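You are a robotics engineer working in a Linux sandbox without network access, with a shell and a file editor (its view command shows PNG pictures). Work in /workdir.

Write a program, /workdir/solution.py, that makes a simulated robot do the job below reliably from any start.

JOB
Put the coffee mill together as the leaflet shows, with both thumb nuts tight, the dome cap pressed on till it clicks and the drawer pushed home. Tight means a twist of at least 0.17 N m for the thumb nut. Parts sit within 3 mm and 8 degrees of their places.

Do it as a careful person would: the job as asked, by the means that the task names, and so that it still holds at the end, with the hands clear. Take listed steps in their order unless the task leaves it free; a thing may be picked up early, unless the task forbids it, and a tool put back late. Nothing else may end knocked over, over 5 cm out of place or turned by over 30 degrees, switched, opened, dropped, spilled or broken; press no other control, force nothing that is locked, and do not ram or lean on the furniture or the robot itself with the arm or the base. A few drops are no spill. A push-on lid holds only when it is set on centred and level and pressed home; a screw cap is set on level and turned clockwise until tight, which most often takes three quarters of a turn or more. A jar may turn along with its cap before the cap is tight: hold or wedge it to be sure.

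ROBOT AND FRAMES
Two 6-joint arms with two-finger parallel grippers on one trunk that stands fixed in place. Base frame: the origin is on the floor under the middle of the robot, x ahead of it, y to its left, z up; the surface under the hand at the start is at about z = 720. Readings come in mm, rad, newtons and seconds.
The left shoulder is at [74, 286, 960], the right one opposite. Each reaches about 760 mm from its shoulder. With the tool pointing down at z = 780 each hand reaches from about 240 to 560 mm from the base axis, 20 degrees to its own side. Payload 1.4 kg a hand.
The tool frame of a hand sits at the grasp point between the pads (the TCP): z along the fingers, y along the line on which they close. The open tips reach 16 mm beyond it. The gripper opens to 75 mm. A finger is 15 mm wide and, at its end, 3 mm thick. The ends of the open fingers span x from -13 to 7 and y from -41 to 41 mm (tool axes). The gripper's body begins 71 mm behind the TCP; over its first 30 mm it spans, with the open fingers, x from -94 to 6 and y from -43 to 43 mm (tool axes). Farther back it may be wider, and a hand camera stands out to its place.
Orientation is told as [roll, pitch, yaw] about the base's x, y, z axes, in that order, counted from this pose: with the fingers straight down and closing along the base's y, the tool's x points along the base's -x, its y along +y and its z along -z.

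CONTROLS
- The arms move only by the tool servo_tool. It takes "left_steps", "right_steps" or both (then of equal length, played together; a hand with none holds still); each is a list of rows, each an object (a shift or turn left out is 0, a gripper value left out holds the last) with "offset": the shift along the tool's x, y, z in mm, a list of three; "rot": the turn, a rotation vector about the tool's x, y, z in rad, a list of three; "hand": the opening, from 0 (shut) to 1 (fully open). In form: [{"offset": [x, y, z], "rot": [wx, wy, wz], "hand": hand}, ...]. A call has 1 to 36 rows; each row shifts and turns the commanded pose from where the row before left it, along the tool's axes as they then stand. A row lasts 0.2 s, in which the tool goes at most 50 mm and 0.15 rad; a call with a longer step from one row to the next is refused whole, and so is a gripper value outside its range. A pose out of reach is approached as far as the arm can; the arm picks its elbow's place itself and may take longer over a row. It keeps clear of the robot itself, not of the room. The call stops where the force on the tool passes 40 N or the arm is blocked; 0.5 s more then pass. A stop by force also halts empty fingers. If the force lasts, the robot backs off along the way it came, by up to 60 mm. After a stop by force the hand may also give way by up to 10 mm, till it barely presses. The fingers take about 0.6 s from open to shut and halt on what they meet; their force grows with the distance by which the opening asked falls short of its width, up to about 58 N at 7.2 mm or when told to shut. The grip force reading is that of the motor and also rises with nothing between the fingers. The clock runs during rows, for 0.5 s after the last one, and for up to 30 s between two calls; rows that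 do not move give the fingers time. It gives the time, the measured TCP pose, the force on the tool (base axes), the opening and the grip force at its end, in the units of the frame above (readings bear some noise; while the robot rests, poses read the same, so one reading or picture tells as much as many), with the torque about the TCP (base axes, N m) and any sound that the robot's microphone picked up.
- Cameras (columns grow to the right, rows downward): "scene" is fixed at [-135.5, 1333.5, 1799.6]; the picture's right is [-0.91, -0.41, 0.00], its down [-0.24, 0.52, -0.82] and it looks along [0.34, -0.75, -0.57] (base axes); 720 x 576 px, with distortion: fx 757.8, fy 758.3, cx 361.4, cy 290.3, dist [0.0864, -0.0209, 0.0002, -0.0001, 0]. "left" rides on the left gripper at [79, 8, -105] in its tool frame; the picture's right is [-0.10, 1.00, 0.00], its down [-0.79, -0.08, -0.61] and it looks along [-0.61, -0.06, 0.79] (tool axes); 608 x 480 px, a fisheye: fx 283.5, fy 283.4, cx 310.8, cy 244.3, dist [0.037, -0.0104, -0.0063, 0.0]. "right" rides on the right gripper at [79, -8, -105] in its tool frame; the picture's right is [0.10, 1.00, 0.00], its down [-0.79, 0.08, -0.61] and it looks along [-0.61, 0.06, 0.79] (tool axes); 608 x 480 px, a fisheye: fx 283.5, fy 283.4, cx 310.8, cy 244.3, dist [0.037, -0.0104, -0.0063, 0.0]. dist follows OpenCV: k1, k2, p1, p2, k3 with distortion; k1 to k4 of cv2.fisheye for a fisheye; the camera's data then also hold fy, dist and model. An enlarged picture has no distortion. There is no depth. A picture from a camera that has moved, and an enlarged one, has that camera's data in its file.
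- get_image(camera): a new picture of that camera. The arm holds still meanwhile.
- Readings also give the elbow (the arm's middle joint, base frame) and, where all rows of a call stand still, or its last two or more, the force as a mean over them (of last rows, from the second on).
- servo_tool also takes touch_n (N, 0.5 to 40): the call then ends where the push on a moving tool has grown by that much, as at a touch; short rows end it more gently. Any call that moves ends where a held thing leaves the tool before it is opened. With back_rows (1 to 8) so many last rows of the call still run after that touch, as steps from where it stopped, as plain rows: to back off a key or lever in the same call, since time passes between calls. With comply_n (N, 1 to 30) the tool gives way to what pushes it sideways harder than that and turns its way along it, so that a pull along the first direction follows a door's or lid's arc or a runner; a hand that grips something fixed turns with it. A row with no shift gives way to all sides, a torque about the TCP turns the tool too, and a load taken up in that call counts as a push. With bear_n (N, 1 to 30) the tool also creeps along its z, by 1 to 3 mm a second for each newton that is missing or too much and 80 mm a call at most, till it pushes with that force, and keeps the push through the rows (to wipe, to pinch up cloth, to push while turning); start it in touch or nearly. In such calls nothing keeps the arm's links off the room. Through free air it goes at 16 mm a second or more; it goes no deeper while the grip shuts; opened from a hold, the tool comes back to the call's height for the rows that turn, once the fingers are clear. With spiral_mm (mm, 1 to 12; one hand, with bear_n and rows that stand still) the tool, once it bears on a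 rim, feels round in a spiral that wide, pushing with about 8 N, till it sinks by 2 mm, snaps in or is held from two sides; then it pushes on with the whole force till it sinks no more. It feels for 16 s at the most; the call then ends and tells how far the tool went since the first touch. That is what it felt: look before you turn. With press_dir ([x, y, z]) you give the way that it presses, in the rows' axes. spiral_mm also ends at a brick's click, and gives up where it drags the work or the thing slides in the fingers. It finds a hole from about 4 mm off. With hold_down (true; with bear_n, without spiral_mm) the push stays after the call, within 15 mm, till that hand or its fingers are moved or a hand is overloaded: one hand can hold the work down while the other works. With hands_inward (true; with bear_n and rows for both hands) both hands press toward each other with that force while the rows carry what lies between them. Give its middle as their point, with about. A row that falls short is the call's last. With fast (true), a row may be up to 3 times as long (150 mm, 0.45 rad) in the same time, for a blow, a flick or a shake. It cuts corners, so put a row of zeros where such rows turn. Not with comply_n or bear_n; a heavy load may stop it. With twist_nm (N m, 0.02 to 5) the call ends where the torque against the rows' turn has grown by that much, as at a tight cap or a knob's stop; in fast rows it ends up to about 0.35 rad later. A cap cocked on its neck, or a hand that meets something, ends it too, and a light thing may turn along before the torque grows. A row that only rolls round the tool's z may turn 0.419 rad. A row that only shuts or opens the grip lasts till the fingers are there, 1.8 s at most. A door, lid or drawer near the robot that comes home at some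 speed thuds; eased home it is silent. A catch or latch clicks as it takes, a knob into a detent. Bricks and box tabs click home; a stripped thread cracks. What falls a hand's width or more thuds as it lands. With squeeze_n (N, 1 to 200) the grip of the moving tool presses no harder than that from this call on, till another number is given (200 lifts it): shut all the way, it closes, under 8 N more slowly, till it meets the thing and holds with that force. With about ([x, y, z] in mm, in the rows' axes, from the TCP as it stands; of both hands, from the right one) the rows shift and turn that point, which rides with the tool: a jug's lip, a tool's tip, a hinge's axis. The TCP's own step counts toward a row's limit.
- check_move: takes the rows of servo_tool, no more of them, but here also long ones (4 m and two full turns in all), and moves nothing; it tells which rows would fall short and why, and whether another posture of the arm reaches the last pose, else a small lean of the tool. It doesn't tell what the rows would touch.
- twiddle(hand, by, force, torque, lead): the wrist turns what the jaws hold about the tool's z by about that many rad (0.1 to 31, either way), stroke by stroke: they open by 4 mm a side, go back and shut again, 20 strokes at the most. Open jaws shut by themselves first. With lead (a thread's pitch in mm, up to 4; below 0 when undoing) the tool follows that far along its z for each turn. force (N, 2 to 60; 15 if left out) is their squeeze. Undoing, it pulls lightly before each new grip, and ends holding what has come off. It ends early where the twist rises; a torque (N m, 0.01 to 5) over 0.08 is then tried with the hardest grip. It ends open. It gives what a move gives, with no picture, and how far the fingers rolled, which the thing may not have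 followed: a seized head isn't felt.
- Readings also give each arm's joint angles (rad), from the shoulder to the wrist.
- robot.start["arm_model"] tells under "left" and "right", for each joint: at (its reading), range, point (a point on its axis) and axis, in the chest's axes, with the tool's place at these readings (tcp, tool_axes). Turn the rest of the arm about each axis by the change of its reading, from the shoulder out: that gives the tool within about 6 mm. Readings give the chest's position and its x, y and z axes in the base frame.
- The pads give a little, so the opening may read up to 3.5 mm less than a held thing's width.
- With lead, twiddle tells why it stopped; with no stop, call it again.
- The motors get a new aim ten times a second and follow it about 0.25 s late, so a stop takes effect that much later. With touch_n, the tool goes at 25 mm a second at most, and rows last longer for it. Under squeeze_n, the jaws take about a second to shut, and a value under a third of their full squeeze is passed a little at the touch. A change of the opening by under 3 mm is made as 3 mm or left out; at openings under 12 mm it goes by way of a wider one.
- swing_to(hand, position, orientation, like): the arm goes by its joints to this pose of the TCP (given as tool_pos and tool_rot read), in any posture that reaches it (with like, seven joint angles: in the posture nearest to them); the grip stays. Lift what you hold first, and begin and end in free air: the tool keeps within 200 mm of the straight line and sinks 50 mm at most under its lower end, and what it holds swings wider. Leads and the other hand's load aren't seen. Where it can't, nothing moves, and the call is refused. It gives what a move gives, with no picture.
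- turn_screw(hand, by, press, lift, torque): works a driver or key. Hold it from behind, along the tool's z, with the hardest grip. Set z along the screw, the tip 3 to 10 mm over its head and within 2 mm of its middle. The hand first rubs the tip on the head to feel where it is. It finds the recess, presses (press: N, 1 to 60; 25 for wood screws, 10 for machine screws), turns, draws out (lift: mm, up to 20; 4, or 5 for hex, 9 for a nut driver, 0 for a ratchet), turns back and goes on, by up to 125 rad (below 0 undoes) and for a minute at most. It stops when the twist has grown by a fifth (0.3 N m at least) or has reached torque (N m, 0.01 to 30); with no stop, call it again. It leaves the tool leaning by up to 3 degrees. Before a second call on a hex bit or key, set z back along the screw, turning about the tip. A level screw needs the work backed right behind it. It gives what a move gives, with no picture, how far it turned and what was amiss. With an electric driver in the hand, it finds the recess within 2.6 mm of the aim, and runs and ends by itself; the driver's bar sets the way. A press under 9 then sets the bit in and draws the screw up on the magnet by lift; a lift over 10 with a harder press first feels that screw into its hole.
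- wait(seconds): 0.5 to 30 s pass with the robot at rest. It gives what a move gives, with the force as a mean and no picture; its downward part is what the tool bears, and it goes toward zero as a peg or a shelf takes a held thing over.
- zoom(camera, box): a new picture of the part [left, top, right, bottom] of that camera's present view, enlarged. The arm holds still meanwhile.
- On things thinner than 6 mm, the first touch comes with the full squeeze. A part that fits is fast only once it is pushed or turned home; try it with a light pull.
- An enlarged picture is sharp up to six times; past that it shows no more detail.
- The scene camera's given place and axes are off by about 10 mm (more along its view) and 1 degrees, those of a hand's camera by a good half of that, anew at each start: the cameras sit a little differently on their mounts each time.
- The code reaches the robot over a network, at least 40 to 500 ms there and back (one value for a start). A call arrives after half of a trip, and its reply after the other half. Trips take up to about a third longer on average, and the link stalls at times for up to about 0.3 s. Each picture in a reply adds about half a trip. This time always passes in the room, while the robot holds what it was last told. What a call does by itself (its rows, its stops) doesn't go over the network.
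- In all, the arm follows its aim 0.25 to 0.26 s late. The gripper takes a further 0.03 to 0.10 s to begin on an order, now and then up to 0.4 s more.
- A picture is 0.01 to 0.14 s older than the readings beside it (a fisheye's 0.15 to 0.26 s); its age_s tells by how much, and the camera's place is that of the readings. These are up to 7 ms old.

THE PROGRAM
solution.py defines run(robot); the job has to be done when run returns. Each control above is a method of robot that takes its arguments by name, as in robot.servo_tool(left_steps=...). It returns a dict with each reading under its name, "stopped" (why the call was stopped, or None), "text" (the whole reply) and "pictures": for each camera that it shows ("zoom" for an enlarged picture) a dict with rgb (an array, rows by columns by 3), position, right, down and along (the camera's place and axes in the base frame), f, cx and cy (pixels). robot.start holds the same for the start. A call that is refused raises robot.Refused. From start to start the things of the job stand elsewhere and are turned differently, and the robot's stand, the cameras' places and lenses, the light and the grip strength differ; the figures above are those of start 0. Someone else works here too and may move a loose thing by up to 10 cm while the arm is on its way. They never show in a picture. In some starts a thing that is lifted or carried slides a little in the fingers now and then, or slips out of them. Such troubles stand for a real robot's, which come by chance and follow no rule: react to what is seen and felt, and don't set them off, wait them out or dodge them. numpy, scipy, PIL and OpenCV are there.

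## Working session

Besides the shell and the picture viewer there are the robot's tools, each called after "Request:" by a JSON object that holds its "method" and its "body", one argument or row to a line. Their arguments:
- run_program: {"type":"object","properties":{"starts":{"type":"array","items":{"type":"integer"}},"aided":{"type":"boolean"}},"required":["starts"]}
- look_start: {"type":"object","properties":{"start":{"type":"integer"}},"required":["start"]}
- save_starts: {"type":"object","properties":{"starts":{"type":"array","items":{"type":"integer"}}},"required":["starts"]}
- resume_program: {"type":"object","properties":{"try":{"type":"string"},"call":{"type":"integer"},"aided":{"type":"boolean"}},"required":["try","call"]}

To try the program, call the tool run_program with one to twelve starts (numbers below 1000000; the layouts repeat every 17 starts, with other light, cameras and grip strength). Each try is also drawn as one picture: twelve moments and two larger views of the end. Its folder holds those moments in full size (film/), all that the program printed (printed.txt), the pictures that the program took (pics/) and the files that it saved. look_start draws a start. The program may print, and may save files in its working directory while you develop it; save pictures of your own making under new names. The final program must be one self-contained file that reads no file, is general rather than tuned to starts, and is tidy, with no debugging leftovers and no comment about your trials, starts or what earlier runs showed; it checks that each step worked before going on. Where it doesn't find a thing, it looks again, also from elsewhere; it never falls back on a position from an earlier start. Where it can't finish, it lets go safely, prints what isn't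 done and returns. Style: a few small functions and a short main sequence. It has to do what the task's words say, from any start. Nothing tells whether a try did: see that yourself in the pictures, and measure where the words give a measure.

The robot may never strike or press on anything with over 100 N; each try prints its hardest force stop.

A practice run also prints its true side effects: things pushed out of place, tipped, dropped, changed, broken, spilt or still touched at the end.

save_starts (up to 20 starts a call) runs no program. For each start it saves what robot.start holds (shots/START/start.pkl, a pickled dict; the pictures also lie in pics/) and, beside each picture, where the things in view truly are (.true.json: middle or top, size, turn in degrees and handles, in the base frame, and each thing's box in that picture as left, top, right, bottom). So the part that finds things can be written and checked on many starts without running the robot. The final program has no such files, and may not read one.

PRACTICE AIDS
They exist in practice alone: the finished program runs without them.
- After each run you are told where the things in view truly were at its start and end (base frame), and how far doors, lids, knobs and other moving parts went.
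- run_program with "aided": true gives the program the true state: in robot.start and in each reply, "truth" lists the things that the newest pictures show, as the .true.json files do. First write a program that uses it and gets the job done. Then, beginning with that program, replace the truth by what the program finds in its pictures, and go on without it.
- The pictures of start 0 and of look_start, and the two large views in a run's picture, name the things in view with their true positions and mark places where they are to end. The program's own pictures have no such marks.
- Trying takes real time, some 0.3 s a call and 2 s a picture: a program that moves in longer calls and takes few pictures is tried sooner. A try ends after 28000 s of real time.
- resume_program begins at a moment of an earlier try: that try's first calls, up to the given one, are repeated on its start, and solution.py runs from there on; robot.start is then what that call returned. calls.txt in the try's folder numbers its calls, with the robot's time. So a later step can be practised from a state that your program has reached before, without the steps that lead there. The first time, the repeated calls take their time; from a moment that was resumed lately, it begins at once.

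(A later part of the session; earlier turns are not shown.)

Request:
{"method": "run_program", "body": {
  "starts": [5,7,6,14],
  "aided": true
}}

```text
start 5: the program ran to its end; ended at 274 s after 194 calls; force stops 0; side effects: cm spindle is still touched; picture: runs/026_start5/film.png
truly, at the start (base frame, mm): brass bush middle [389.0, -94.0, 725.0], turned -6.0 degrees; ring burr middle [646.0, -291.0, 746.0], turned -40.0 degrees; burr spindle middle [575.0, -205.0, 777.0], turned -174.0 degrees; bean hopper middle [515.0, 98.0, 758.0], turned -90.0 degrees; notched collar middle [484.0, -349.0, 736.0], turned -157.0 degrees; mill crank middle [468.0, -266.0, 747.0], turned -90.0 degrees; grounds drawer middle [513.0, 284.0, 754.0], turned -42.0 degrees; thumb nut middle [514.0, -168.0, 739.0], turned -40.0 degrees; thumb nut middle [405.0, -257.0, 727.0], turned -135.0 degrees; dome cap middle [404.0, -325.0, 728.0], turned -156.0 degrees; coffee mill case middle [585.0, -65.0, 777.0], turned -90.0 degrees; mill board middle [550.0, -65.0, 726.0], turned -90.0 degrees
truly, at the end (base frame, mm): brass bush middle [586.0, -65.0, 793.0], turned -15.0 degrees; ring burr middle [584.0, -64.0, 802.0], turned 0.0 degrees; burr spindle middle [583.0, -130.0, 831.0], turned -59.0 degrees; bean hopper middle [515.0, 98.0, 758.0], turned -90.0 degrees; notched collar middle [484.0, -349.0, 736.0], turned -157.0 degrees; mill crank middle [468.0, -266.0, 747.0], turned -90.0 degrees; grounds drawer middle [566.0, -67.0, 762.0], turned -90.0 degrees; thumb nut middle [514.0, -168.0, 739.0], turned -40.0 degrees; thumb nut middle [405.0, -257.0, 727.0], turned -135.0 degrees; dome cap middle [404.0, -325.0, 728.0], turned -156.0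 degrees; coffee mill case middle [585.0, -65.0, 777.0], turned -90.0 degrees; mill board middle [550.0, -65.0, 726.0], turned -90.0 degrees; coffee mill leaflet middle [815.0, 146.0, 853.0], turned -80.0 degrees
failed <run_path>.Trouble: the spindle has slipped

start 7: the program ran to its end; ended at 196 s after 148 calls; force stops 0; side effects: none; picture: runs/026_start7/film.png
truly, at the start (base frame, mm): brass bush middle [320.0, 27.0, 725.0], turned 24.0 degrees; ring burr middle [563.0, -377.0, 744.0], turned -57.0 degrees; burr spindle middle [484.0, -203.0, 777.0], turned 127.0 degrees; bean hopper middle [465.0, 148.0, 758.0], turned -90.0 degrees; notched collar middle [427.0, -428.0, 724.0], turned 172.0 degrees; mill crank middle [402.0, -218.0, 747.0], turned -141.0 degrees; grounds drawer middle [483.0, 325.0, 754.0], turned -54.0 degrees; thumb nut middle [483.0, -131.0, 739.0], turned -105.0 degrees; thumb nut middle [550.0, -186.0, 739.0], turned 99.0 degrees; dome cap middle [567.0, -265.0, 740.0], turned -122.0 degrees; coffee mill case middle [535.0, -15.0, 777.0], turned -90.0 degrees; mill board middle [500.0, -15.0, 726.0], turned -90.0 degrees
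truly, at the end (base frame, mm): ring burr middle [559.0, -377.0, 744.0], turned -54.0 degrees; burr spindle middle [484.0, -203.0, 777.0], turned 127.0 degrees; bean hopper middle [465.0, 148.0, 758.0], turned -90.0 degrees; notched collar middle [427.0, -428.0, 724.0], turned 172.0 degrees; mill crank middle [402.0, -218.0, 747.0], turned -141.0 degrees; grounds drawer middle [516.0, -14.0, 762.0], turned -90.0 degrees; thumb nut middle [483.0, -131.0, 739.0], turned -105.0 degrees; thumb nut middle [550.0, -186.0, 739.0], turned 99.0 degrees; dome cap middle [567.0, -265.0, 740.0], turned -122.0 degrees; teal gym shorts middle [608.0, -524.0, 753.0], its own corners (two of the hem, then the upper outer ends) [[563.0, -514.0, 721.0], [572.0, -644.0, 721.0], [676.0, -642.0, 726.0], [702.0, -494.0, 722.0]], the middle of its top edge [629.0, -600.0, 721.0], 18% lying open; coffee mill case middle [535.0, -15.0, 777.0], turned -90.0 degrees; mill board middle [500.0, -15.0, 726.0], turned -90.0 degrees
failed <run_path>.Trouble: the hand met something

start 6: the program ran to its end; ended at 95 s after 73 calls; force stops 0; side effects: cm drawer is still touched; picture: runs/026_start6/film.png
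truly, at the start (base frame, mm): brass bush middle [337.0, 61.0, 725.0], turned 132.0 degrees; ring burr middle [569.0, -314.0, 746.0], turned 98.0 degrees; burr spindle middle [491.0, -73.0, 777.0], turned 116.0 degrees; bean hopper middle [465.0, 198.0, 758.0], turned -90.0 degrees; notched collar middle [314.0, -256.0, 724.0], turned 124.0 degrees; mill crank middle [498.0, -242.0, 747.0], turned -15.0 degrees; grounds drawer middle [476.0, 403.0, 752.0], turned -170.0 degrees; thumb nut middle [326.0, -188.0, 727.0], turned -69.0 degrees; thumb nut middle [518.0, -150.0, 739.0], turned -16.0 degrees; dome cap middle [574.0, -155.0, 740.0], turned -107.0 degrees; coffee mill case middle [535.0, 35.0, 777.0], turned -90.0 degrees; mill board middle [500.0, 35.0, 726.0], turned -90.0 degrees; teal gym shorts middle [609.0, -474.0, 754.0], its own corners (two of the hem, then the upper outer ends) [[563.0, -464.0, 721.0], [572.0, -593.0, 721.0], [676.0, -593.0, 725.0], [702.0, -444.0, 722.0]], the middle of its top edge [629.0, -550.0, 721.0], 18% lying open
truly, at the end (base frame, mm): brass bush middle [332.0, 60.0, 725.0], turned 132.0 degrees; ring burr middle [569.0, -314.0, 746.0], turned 98.0 degrees; burr spindle middle [491.0, -73.0, 777.0], turned 116.0 degrees; bean hopper middle [465.0, 198.0, 758.0], turned -90.0 degrees; notched collar middle [314.0, -256.0, 724.0], turned 124.0 degrees; mill crank middle [498.0, -242.0, 747.0], turned -15.0 degrees; grounds drawer middle [403.0, 46.0, 767.0], turned -86.0 degrees; thumb nut middle [326.0, -188.0, 727.0], turned -69.0 degrees; thumb nut middle [518.0, -150.0, 739.0], turned -16.0 degrees; dome cap middle [574.0, -155.0, 740.0], turned -107.0 degrees; mill board middle [500.0, 35.0, 726.0], turned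 -90.0 degrees; coffee mill case middle [535.0, 35.0, 777.0], turned -90.0 degrees; teal gym shorts middle [609.0, -474.0, 754.0], its own corners (two of the hem, then the upper outer ends) [[563.0, -464.0, 721.0], [572.0, -593.0, 721.0], [676.0, -593.0, 725.0], [702.0, -444.0, 722.0]], the middle of its top edge [629.0, -550.0, 721.0], 18% lying open; coffee mill leaflet middle [777.0, 211.0, 853.0], turned -80.0 degrees
failed <run_path>.Trouble: the drawer does not go in

start 14: the program ran to its end; ended at 259 s after 147 calls; force stops 0; side effects: none; picture: runs/026_start14/film.png
truly, at the start (base frame, mm): brass bush middle [451.0, -59.0, 737.0], turned 77.0 degrees; ring burr middle [608.0, -274.0, 746.0], turned 164.0 degrees; burr spindle middle [502.0, -172.0, 777.0], turned 20.0 degrees; bean hopper middle [515.0, 198.0, 758.0], turned -90.0 degrees; notched collar middle [368.0, -348.0, 724.0], turned -55.0 degrees; mill crank middle [395.0, -232.0, 735.0], turned 45.0 degrees; grounds drawer middle [446.0, 419.0, 751.0], turned 44.0 degrees; thumb nut middle [425.0, -115.0, 727.0], turned -80.0 degrees; thumb nut middle [614.0, -160.0, 739.0], turned -123.0 degrees; dome cap middle [569.0, -179.0, 740.0], turned -41.0 degrees; mill board middle [550.0, 35.0, 726.0], turned -90.0 degrees; coffee mill case middle [585.0, 35.0, 777.0], turned -90.0 degrees
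truly, at the end (base frame, mm): brass bush middle [586.0, 35.0, 793.0], turned 89.0 degrees; ring burr middle [606.0, -275.0, 746.0], turned 164.0 degrees; burr spindle middle [502.0, -172.0, 777.0], turned 20.0 degrees; bean hopper middle [515.0, 198.0, 758.0], turned -90.0 degrees; notched collar middle [368.0, -348.0, 724.0], turned -55.0 degrees; mill crank middle [395.0, -232.0, 735.0], turned 45.0 degrees; grounds drawer middle [566.0, 33.0, 762.0], turned -90.0 degrees; thumb nut middle [425.0, -115.0, 727.0], turned -80.0 degrees; thumb nut middle [614.0, -160.0, 739.0], turned -123.0 degrees; dome cap middle [569.0, -179.0, 740.0], turned -41.0 degrees; teal gym shorts middle [659.0, -474.0, 754.0], its own corners (two of the hem, then the upper outer ends) [[613.0, -464.0, 721.0], [622.0, -593.0, 721.0], [726.0, -593.0, 725.0], [752.0, -444.0, 722.0]], the middle of its top edge [679.0, -550.0, 721.0], 18% lying open; coffee mill case middle [585.0, 35.0, 777.0], turned -90.0 degrees; mill board middle [550.0, 35.0, 726.0], turned -90.0 degrees
failed <run_path>.Trouble: the hand met something
```

```bash
cd /workdir; for s in 5 7 6 14; do echo == $s; grep -E "CHECKPOINT [0-9c]|END|Trouble|Moved|Error|#" runs/026_start$s/log.txt | cut -c1-170; done
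```

```text
== 5
CHECKPOINT cal 33 pics 15 t 61.1 cpu 4.77
CHECKPOINT 0drawer 107 pics 36 t 154.6 cpu 8.94
CHECKPOINT 1bush 150 pics 47 t 207.7 cpu 13.14
CHECKPOINT 2burr 179 pics 55 t 247.3 cpu 15.64
    raise Trouble(f'the {part.name} has slipped')
<run_path>.Trouble: the spindle has slipped
END wall 372.29 calls 194 pics 60 t 272.4 cpu 17.89
== 7
CHECKPOINT cal 35 pics 16 t 57.9 cpu 4.97
CHECKPOINT 0drawer 106 pics 36 t 138.4 cpu 8.96
CHECKPOINT 1bush 139 pics 46 t 178.4 cpu 12.9
   #148 right servo_tool F[-0.5 -0.5  0.4] M[0.0, 0.04, 0.02] gap 0.0 :: stopped in row 7 (right hand): the held thing left the tool; the commanded pose is now the measur
    raise Trouble('the hand met something')
<run_path>.Trouble: the hand met something
END wall 341.55 calls 148 pics 48 t 195.6 cpu 14.08
== 6
CHECKPOINT cal 35 pics 16 t 53.7 cpu 5.25
    raise Trouble('the drawer does not go in')
<run_path>.Trouble: the drawer does not go in
END wall 108.7 calls 73 pics 27 t 94.9 cpu 7.41
== 14
CHECKPOINT cal 35 pics 16 t 69.9 cpu 5.06
CHECKPOINT 0drawer 102 pics 34 t 172.3 cpu 9.04
CHECKPOINT 1bush 134 pics 42 t 232.6 cpu 12.62
   #147 right servo_tool F[-0.5  0.  -0.2] M[0.03, 0.02, -0.05] gap 0.0 :: stopped in row 1 (right hand): the held thing left the tool; the commanded pose is now the meas
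    raise Trouble('the hand met something')
<run_path>.Trouble: the hand met something
END wall 330.51 calls 147 pics 44 t 258.5 cpu 13.59
```

```bash
cd /workdir; ls; wc -l src/*.py /tmp/m.py
```

```text
old
pics
runs
shots
solution.py
src
start0
tools
v
  123 src/a_geo.py
   97 src/b_shapes.py
   55 src/base.py
  151 src/c_vision.py
  205 src/d_arm.py
  107 src/e_plan.py
  178 src/f_parts.py
  108 src/g_work.py
  165 src/i_hand.py
  254 src/j_steps.py
  140 src/v0.py
   72 src/z_dev.py
   27 /tmp/m.py
 1682 total
```

```bash
cd /workdir; cat src/a_geo.py src/d_arm.py
```

```text
"""Puts the coffee mill together. Lengths are in mm and angles in rad.

Poses are given in the bench frame: its origin is the middle of the case's top, x points away
from the drawer's opening and z up.
"""
import copy
from collections import namedtuple

import cv2
import numpy as np
from scipy.optimize import least_squares
from scipy.spatial.transform import Rotation

inv = np.linalg.inv
X, Y, Z = np.eye(3)
DOWN = np.diag([-1., 1., -1.])
RNG = np.random.default_rng(0)


class Trouble(Exception):
    """A step that did not work out."""


class Moved(Trouble):
    """A part that is not where it was thought to be."""

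    def __init__(self, part):
        super().__init__(f'the {part.name} is not where it was')
        self.part = part


# ---------------------------------------------------------------- geometry

def length(v):
    return np.linalg.norm(v, axis=-1)


def unit(v):
    return v / (length(v)[..., None] + 1e-12)


def turn(v):
    v = np.asarray(v, float)
    return Rotation.from_rotvec(v.reshape(-1, 3)).as_matrix().reshape(v.shape + (3,))


def pose(p=(0, 0, 0), R=np.eye(3)):
    T = np.zeros(np.broadcast_shapes(np.shape(p)[:-1], np.shape(R)[:-2]) + (4, 4))
    T[..., :3, :3], T[..., :3, 3], T[..., 3, 3] = R, p, 1
    return T


def spin(axis, angle):
    return pose(R=turn(np.multiply.outer(angle, axis)))


def lifted(T, height):
    return pose(np.multiply.outer(height, Z)) @ T


def turned(T, angle, centre):
    """T turned about the vertical through centre."""
    return pose(centre) @ spin(Z, angle) @ pose(-centre) @ T


def tool(p, yaw=0., tilt=0.):
    """A tool pose whose fingers lean from straight down toward the heading yaw."""
    return pose(p) @ spin(Z, yaw) @ spin(Y, -np.asarray(tilt)) @ pose(R=DOWN)


def apply(T, P):
    return P @ np.swapaxes(T[..., :3, :3], -1, -2) + (T[..., None, :3, 3] if np.ndim(P) > 1 else T[..., :3, 3])


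def nudge(T, d):
    return pose(T[:3, 3] + d[:3], turn(d[3:]) @ T[:3, :3])


def diff(T, T0):
    """The shift and rotation vector that nudge T0 to T."""
    return np.r_[T[:3, 3] - T0[:3, 3], Rotation.from_matrix(T[:3, :3] @ T0[:3, :3].T).as_rotvec()]


def lean(T):
    return np.arccos(np.clip(T[..., 2, 2], -1, 1))


def heading(T):
    return np.arctan2(T[..., 1, 0] - T[..., 0, 1], T[..., 0, 0] + T[..., 1, 1])


def circle(count):
    return np.arange(count) * 2 * np.pi / count


# ---------------------------------------------------------------- arm kinematics

SHOULDER, UPPER, FORE, WRIST = 20, 264, 252.3, 74
TCP = pose([-43.5, 0, -166.6], DOWN)
LIMITS = np.array([[-2., 2.], [-1.53, 2.05], [.3, 2.6], [-4.43, -1.37], [-1.4, 1.4], [-2.05, 2.05]])


def forward(q):
    """The tool pose for joint angles q, from the arm's foot axis at shoulder height."""
    links = [(0 * Z, Z), (SHOULDER * X, Y), (UPPER * Z, Y), (FORE * Z, Y), (-WRIST * Z, X), (0 * Z, Z)]
    T = np.eye(4)
    for k, (link, axis) in enumerate(links):
        T = T @ pose(link) @ spin(axis, q[..., k])
    return T @ TCP


def joints(T):
    """The inverse of forward. The elbow's angle is 0 where T is out of reach."""
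    W = T @ inv(TCP)
    x, y, z = np.moveaxis(W[..., :3, 3], -1, 0)
    swivel = np.arctan2(y, x)
    M = spin(Z, -swivel) @ W
    pitch = np.arctan2(M[..., 0, 2], M[..., 2, 2])
    r, z = np.hypot(x, y) - SHOULDER + WRIST * np.sin(pitch), z + WRIST * np.cos(pitch)
    elbow = np.arccos(np.clip((r * r + z * z - UPPER ** 2 - FORE ** 2) / (2 * UPPER * FORE), -1, 1))
    shoulder = np.arctan2(r, z) - np.arctan2(FORE * np.sin(elbow), UPPER + FORE * np.cos(elbow))
    return np.stack([swivel, shoulder, elbow, pitch - shoulder - elbow,
                     np.arcsin(np.clip(-M[..., 1, 2], -1, 1)), np.arctan2(M[..., 1, 0], M[..., 1, 1])], -1)


# ---------------------------------------------------------------- the arms

OPEN, FIRM = 75., 200
STIFFNESS = np.array([80, 80, 80, 10, 10, 10]) * 1e3
EVERY, LEVEL = np.ones(6), np.array([1, 1, 0, 1, 1, 1])
ERROR_SIZES = np.r_[np.full(6, .04), 300, 300, 10, np.full(3, .01)]


def camera_place(picture):
    return pose(picture['position'], np.c_[picture['right'], picture['down'], picture['along']])


def between(A, B, step, angle=.1):
    """Poses along the straight way from A to B."""
    d = diff(B, A)
    count = int(max(1, np.ceil(length(d[:3]) / step), np.ceil(length(d[3:]) / angle)))
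    return np.array([nudge(A, d * k / count) for k in range(1, count + 1)])


def lead(q, force):
    """How far the soft joints have to be commanded beyond q for the tool to exert that force."""
    shifts = forward(q[..., None, :] + 1e-5 * np.eye(6))[..., :3, 3] - forward(q)[..., None, :3, 3]
    return (shifts * force[..., None, :]).sum(-1) / 1e-5 / STIFFNESS


class Arm:
    """One arm with its camera. It learns its joint offsets, its foot's place and its camera's turn from the bench."""

    def __init__(self, robot, side):
        self.robot, self.side, self.reply = robot, side, dict(robot.start)
        self.sign = 1 if side == 'left' else -1
        self.foot = np.array([60, 300 * self.sign, 960.])
        self.errors = np.r_[np.zeros(6), self.foot - [550, 0, 805], np.zeros(3)]
        self.expected = self.errors.copy()
        picture = robot.start['pictures'][side]
        self.lens = inv(self.raw()) @ camera_place(picture)
        self.fisheye = View(picture, np.eye(4))
        self.sightings = []
        self.reset()
        self.lost = False

    def reset(self):
        """aim is what the motors were told, goal what was meant by it: they differ by the bias and the force's lead."""
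        self.aim, self.goal, self.lost = self.raw(), joints(pose(-self.foot) @ self.raw()), True
        self.force, self.bias, self.applied = np.zeros(3), np.zeros(6), np.zeros(9)

    def call(self, name, **arguments):
        reply = getattr(self.robot, name)(**arguments)
        self.reply.update(reply)
        return reply

    def read(self, name):
        return np.array(self.reply[f'{self.side}_{name}'], float)

    def raw(self):
        return pose(self.read('tool_pos'), Rotation.from_euler('xyz', self.read('tool_rot')).as_matrix() @ DOWN)

    def gap(self):
        return float(self.read('finger_gap'))

    def angles(self):
        return joints(pose(-self.foot) @ self.raw()) + self.errors[:6]

    def forward(self, q):
        return pose(self.errors[6:9]) @ forward(q)

    def joints(self, T):
        return joints(pose(-self.errors[6:9]) @ T)

    def room(self, T):
        """How far each joint is from its limits at T."""
        q = self.joints(T) - self.errors[:6]
        return np.minimum(q - LIMITS[:, 0], LIMITS[:, 1] - q)

    def reaches(self, T):
        return self.room(T).min(-1) > 0

    def pose(self):
        return self.forward(self.angles())

    def camera(self):
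        """The camera's place in the tool frame."""
        return pose(R=turn(self.errors[9:])) @ self.lens

    def body(self):
        return Shape(fingers(self.gap()), 50), self.pose()

    def aimed(self):
        return self.forward(self.goal + self.errors[:6])

    def play(self, poses, gap=None, **options):
        """Commands the poses, one row each. Gives why it stopped early, if it did."""
        extras = np.linspace(self.applied, np.r_[self.force, self.bias], len(poses) + 1)[1:]
        q = self.joints(np.array([nudge(T, extra[3:]) for T, extra in zip(poses, extras)]))
        aims = [self.aim, *(pose(self.foot) @ forward(q + lead(q, extras[:, :3]) - self.errors[:6]))]
        aims = np.concatenate([[self.aim], *(between(A, B, 48, .145) for A, B in zip(aims, aims[1:]))])
        steps = [diff(step, np.eye(4)) for step in inv(aims[:-1]) @ aims[1:]]
        rows = [{'offset': d[:3].tolist(), 'rot': d[3:].tolist()} for d in steps]
        if gap is not None:
            rows[0]['hand'] = float(np.clip(gap / OPEN, 0, 1))
        for k in range(0, len(rows), 36):
            stopped = self.servo(rows[k:k + 36], **options)
            if stopped:
                return stopped
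        self.aim, self.goal, self.applied = aims[-1], self.joints(poses[-1]) - self.errors[:6], extras[-1]

    def servo(self, rows, **options):
        stopped = self.call('servo_tool', **{self.side + '_steps': rows}, **options)['stopped']
        if stopped:
            self.reset()
        return stopped

    def go(self, *poses, step=10, gap=None):
        """Commands straight lines through the poses."""
        corners = [self.aimed(), *poses]
        if self.play(np.concatenate([between(A, B, step) for A, B in zip(corners, corners[1:])]), gap):
            raise Trouble('the hand met something')

    def trim(self, axes=EVERY):
        """Adds what the soft joints left of the last move to the bias, along those axes."""
        self.bias = self.bias + .75 * np.multiply(axes, diff(self.aimed(), self.pose()))

    def settle(self, T, within=.8, tries=5, height=None):
        """Goes straight to T and trims till it is within so much of it, and within height of its height."""
        height = height or 1.6 * within
        for k in range(tries + 1):
            error = diff(T, self.pose())
            level = abs(error[2]) < height
            if level and length(error[:2]) < within and length(error[3:]) < .015 * max(1, within):
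                return True
            if k == tries or length(self.bias[:3]) > 25:
                return False
            if length(diff(T, self.aimed())[:3]) < 4:
                self.trim(LEVEL if level else EVERY)
            self.go(T, step=np.clip(length(error[:3]) / 3, 3, 12))

    def relax(self):
        """Stops pressing."""
        self.force, self.bias = np.zeros(3), np.clip(self.bias, -3, 3) * LEVEL
        self.go(self.pose())

    def resync(self):
        """A stop leaves the commanded pose unknown. A swing on the spot, in free air, sets it anew."""
        T = self.aim
        angles = Rotation.from_matrix(T[:3, :3] @ DOWN).as_euler('xyz')
        self.call('swing_to', hand=self.side, position=T[:3, 3].tolist(), orientation=angles.tolist(),
                  like=[*self.read('joint angles').tolist()])
        self.lost = False

    def grip(self, gap, squeeze=FIRM):
        self.servo([{'hand': float(np.clip(gap / OPEN, 0, 1))}], squeeze_n=squeeze)

    def look(self, centre=None, radius=0):
        """The whole fisheye picture, or an enlarged one of a ball round centre."""
        place = self.pose() @ self.camera()
        if centre is None:
            reply = self.call('get_image', camera=self.side)
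        else:
            wide = self.fisheye.moved(place)
            half = max(75, radius * wide.focus / length(centre - place[:3, 3]))
            middle = np.clip(wide.project(centre), half, wide.size - half)
            corners = np.clip([middle - half, middle + half], 0, wide.size)
            reply = self.call('zoom', camera=self.side, box=corners.ravel().astype(int).tolist())
        return View(list(reply['pictures'].values())[0], self.pose() @ self.camera())

    def calibrate_camera(self):
        """Finds how the camera sits on the hand from pictures of the fingers."""
        sights = []
        for gap in (25, OPEN):
            self.grip(gap)
            view = self.look(self.pose()[:3, 3], 62).moved(inv(self.pose()))
            sights.append((view, Shape(fingers(self.gap()), 2), ()))
        sigma = (7, 5, 8, .01, .01, .01)
        starts = [T for view, shape, _ in sights for T, _ in search(view, shape, [np.eye(4)], sigma, (), 4, 20000)]
        T, score = max((refine(sights, T, sigma, np.eye(4), (18, 12, 6, 4)) for T in starts), key=lambda r: r[1])
        if score > .55:
            self.lens = inv(T) @ self.lens
        return score > .55

    def find_bench(self, covers=()):
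        """Looks at the bench and corrects the arm's idea of where it is."""
        view = self.look()
        guesses, sigma = [np.eye(4)], (4, 4, 4, .015, .015, .015)
        if len(self.sightings) < 3:
            sigma = (20, 20, 12, .04, .04, .05)
        if not self.sightings:
            guesses = [pose([x, y, 0]) for x in range(-100, 101, 40) for y in range(-140, 141, 40)]
        T, score = fit(view, BENCH, guesses, sigma, [self.body(), *covers], 6, 6000 * len(guesses[:8]))
        if score > .55:
            self.learn(inv(T) @ view.place)
        return score > .55

    def learn(self, camera):
        self.sightings.append((joints(pose(-self.foot) @ self.raw()), camera))
        q, cameras = map(np.array, zip(*self.sightings))

        def misfits(e):
            D = pose(e[6:9]) @ forward(q + e[:6]) @ pose(R=turn(e[9:])) @ self.lens @ inv(cameras)
            return np.c_[D[:, :3, 3] / 1.2, Rotation.from_matrix(D[:, :3, :3]).as_rotvec() / .005]

        self.errors = least_squares(lambda e: np.r_[misfits(e).ravel(), (e - self.expected) / ERROR_SIZES],
                                    self.errors, loss='soft_l1', f_scale=2, x_scale=np.minimum(ERROR_SIZES, 10)).x
        return length(misfits(self.errors)[:, :3]) * 1.2
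```

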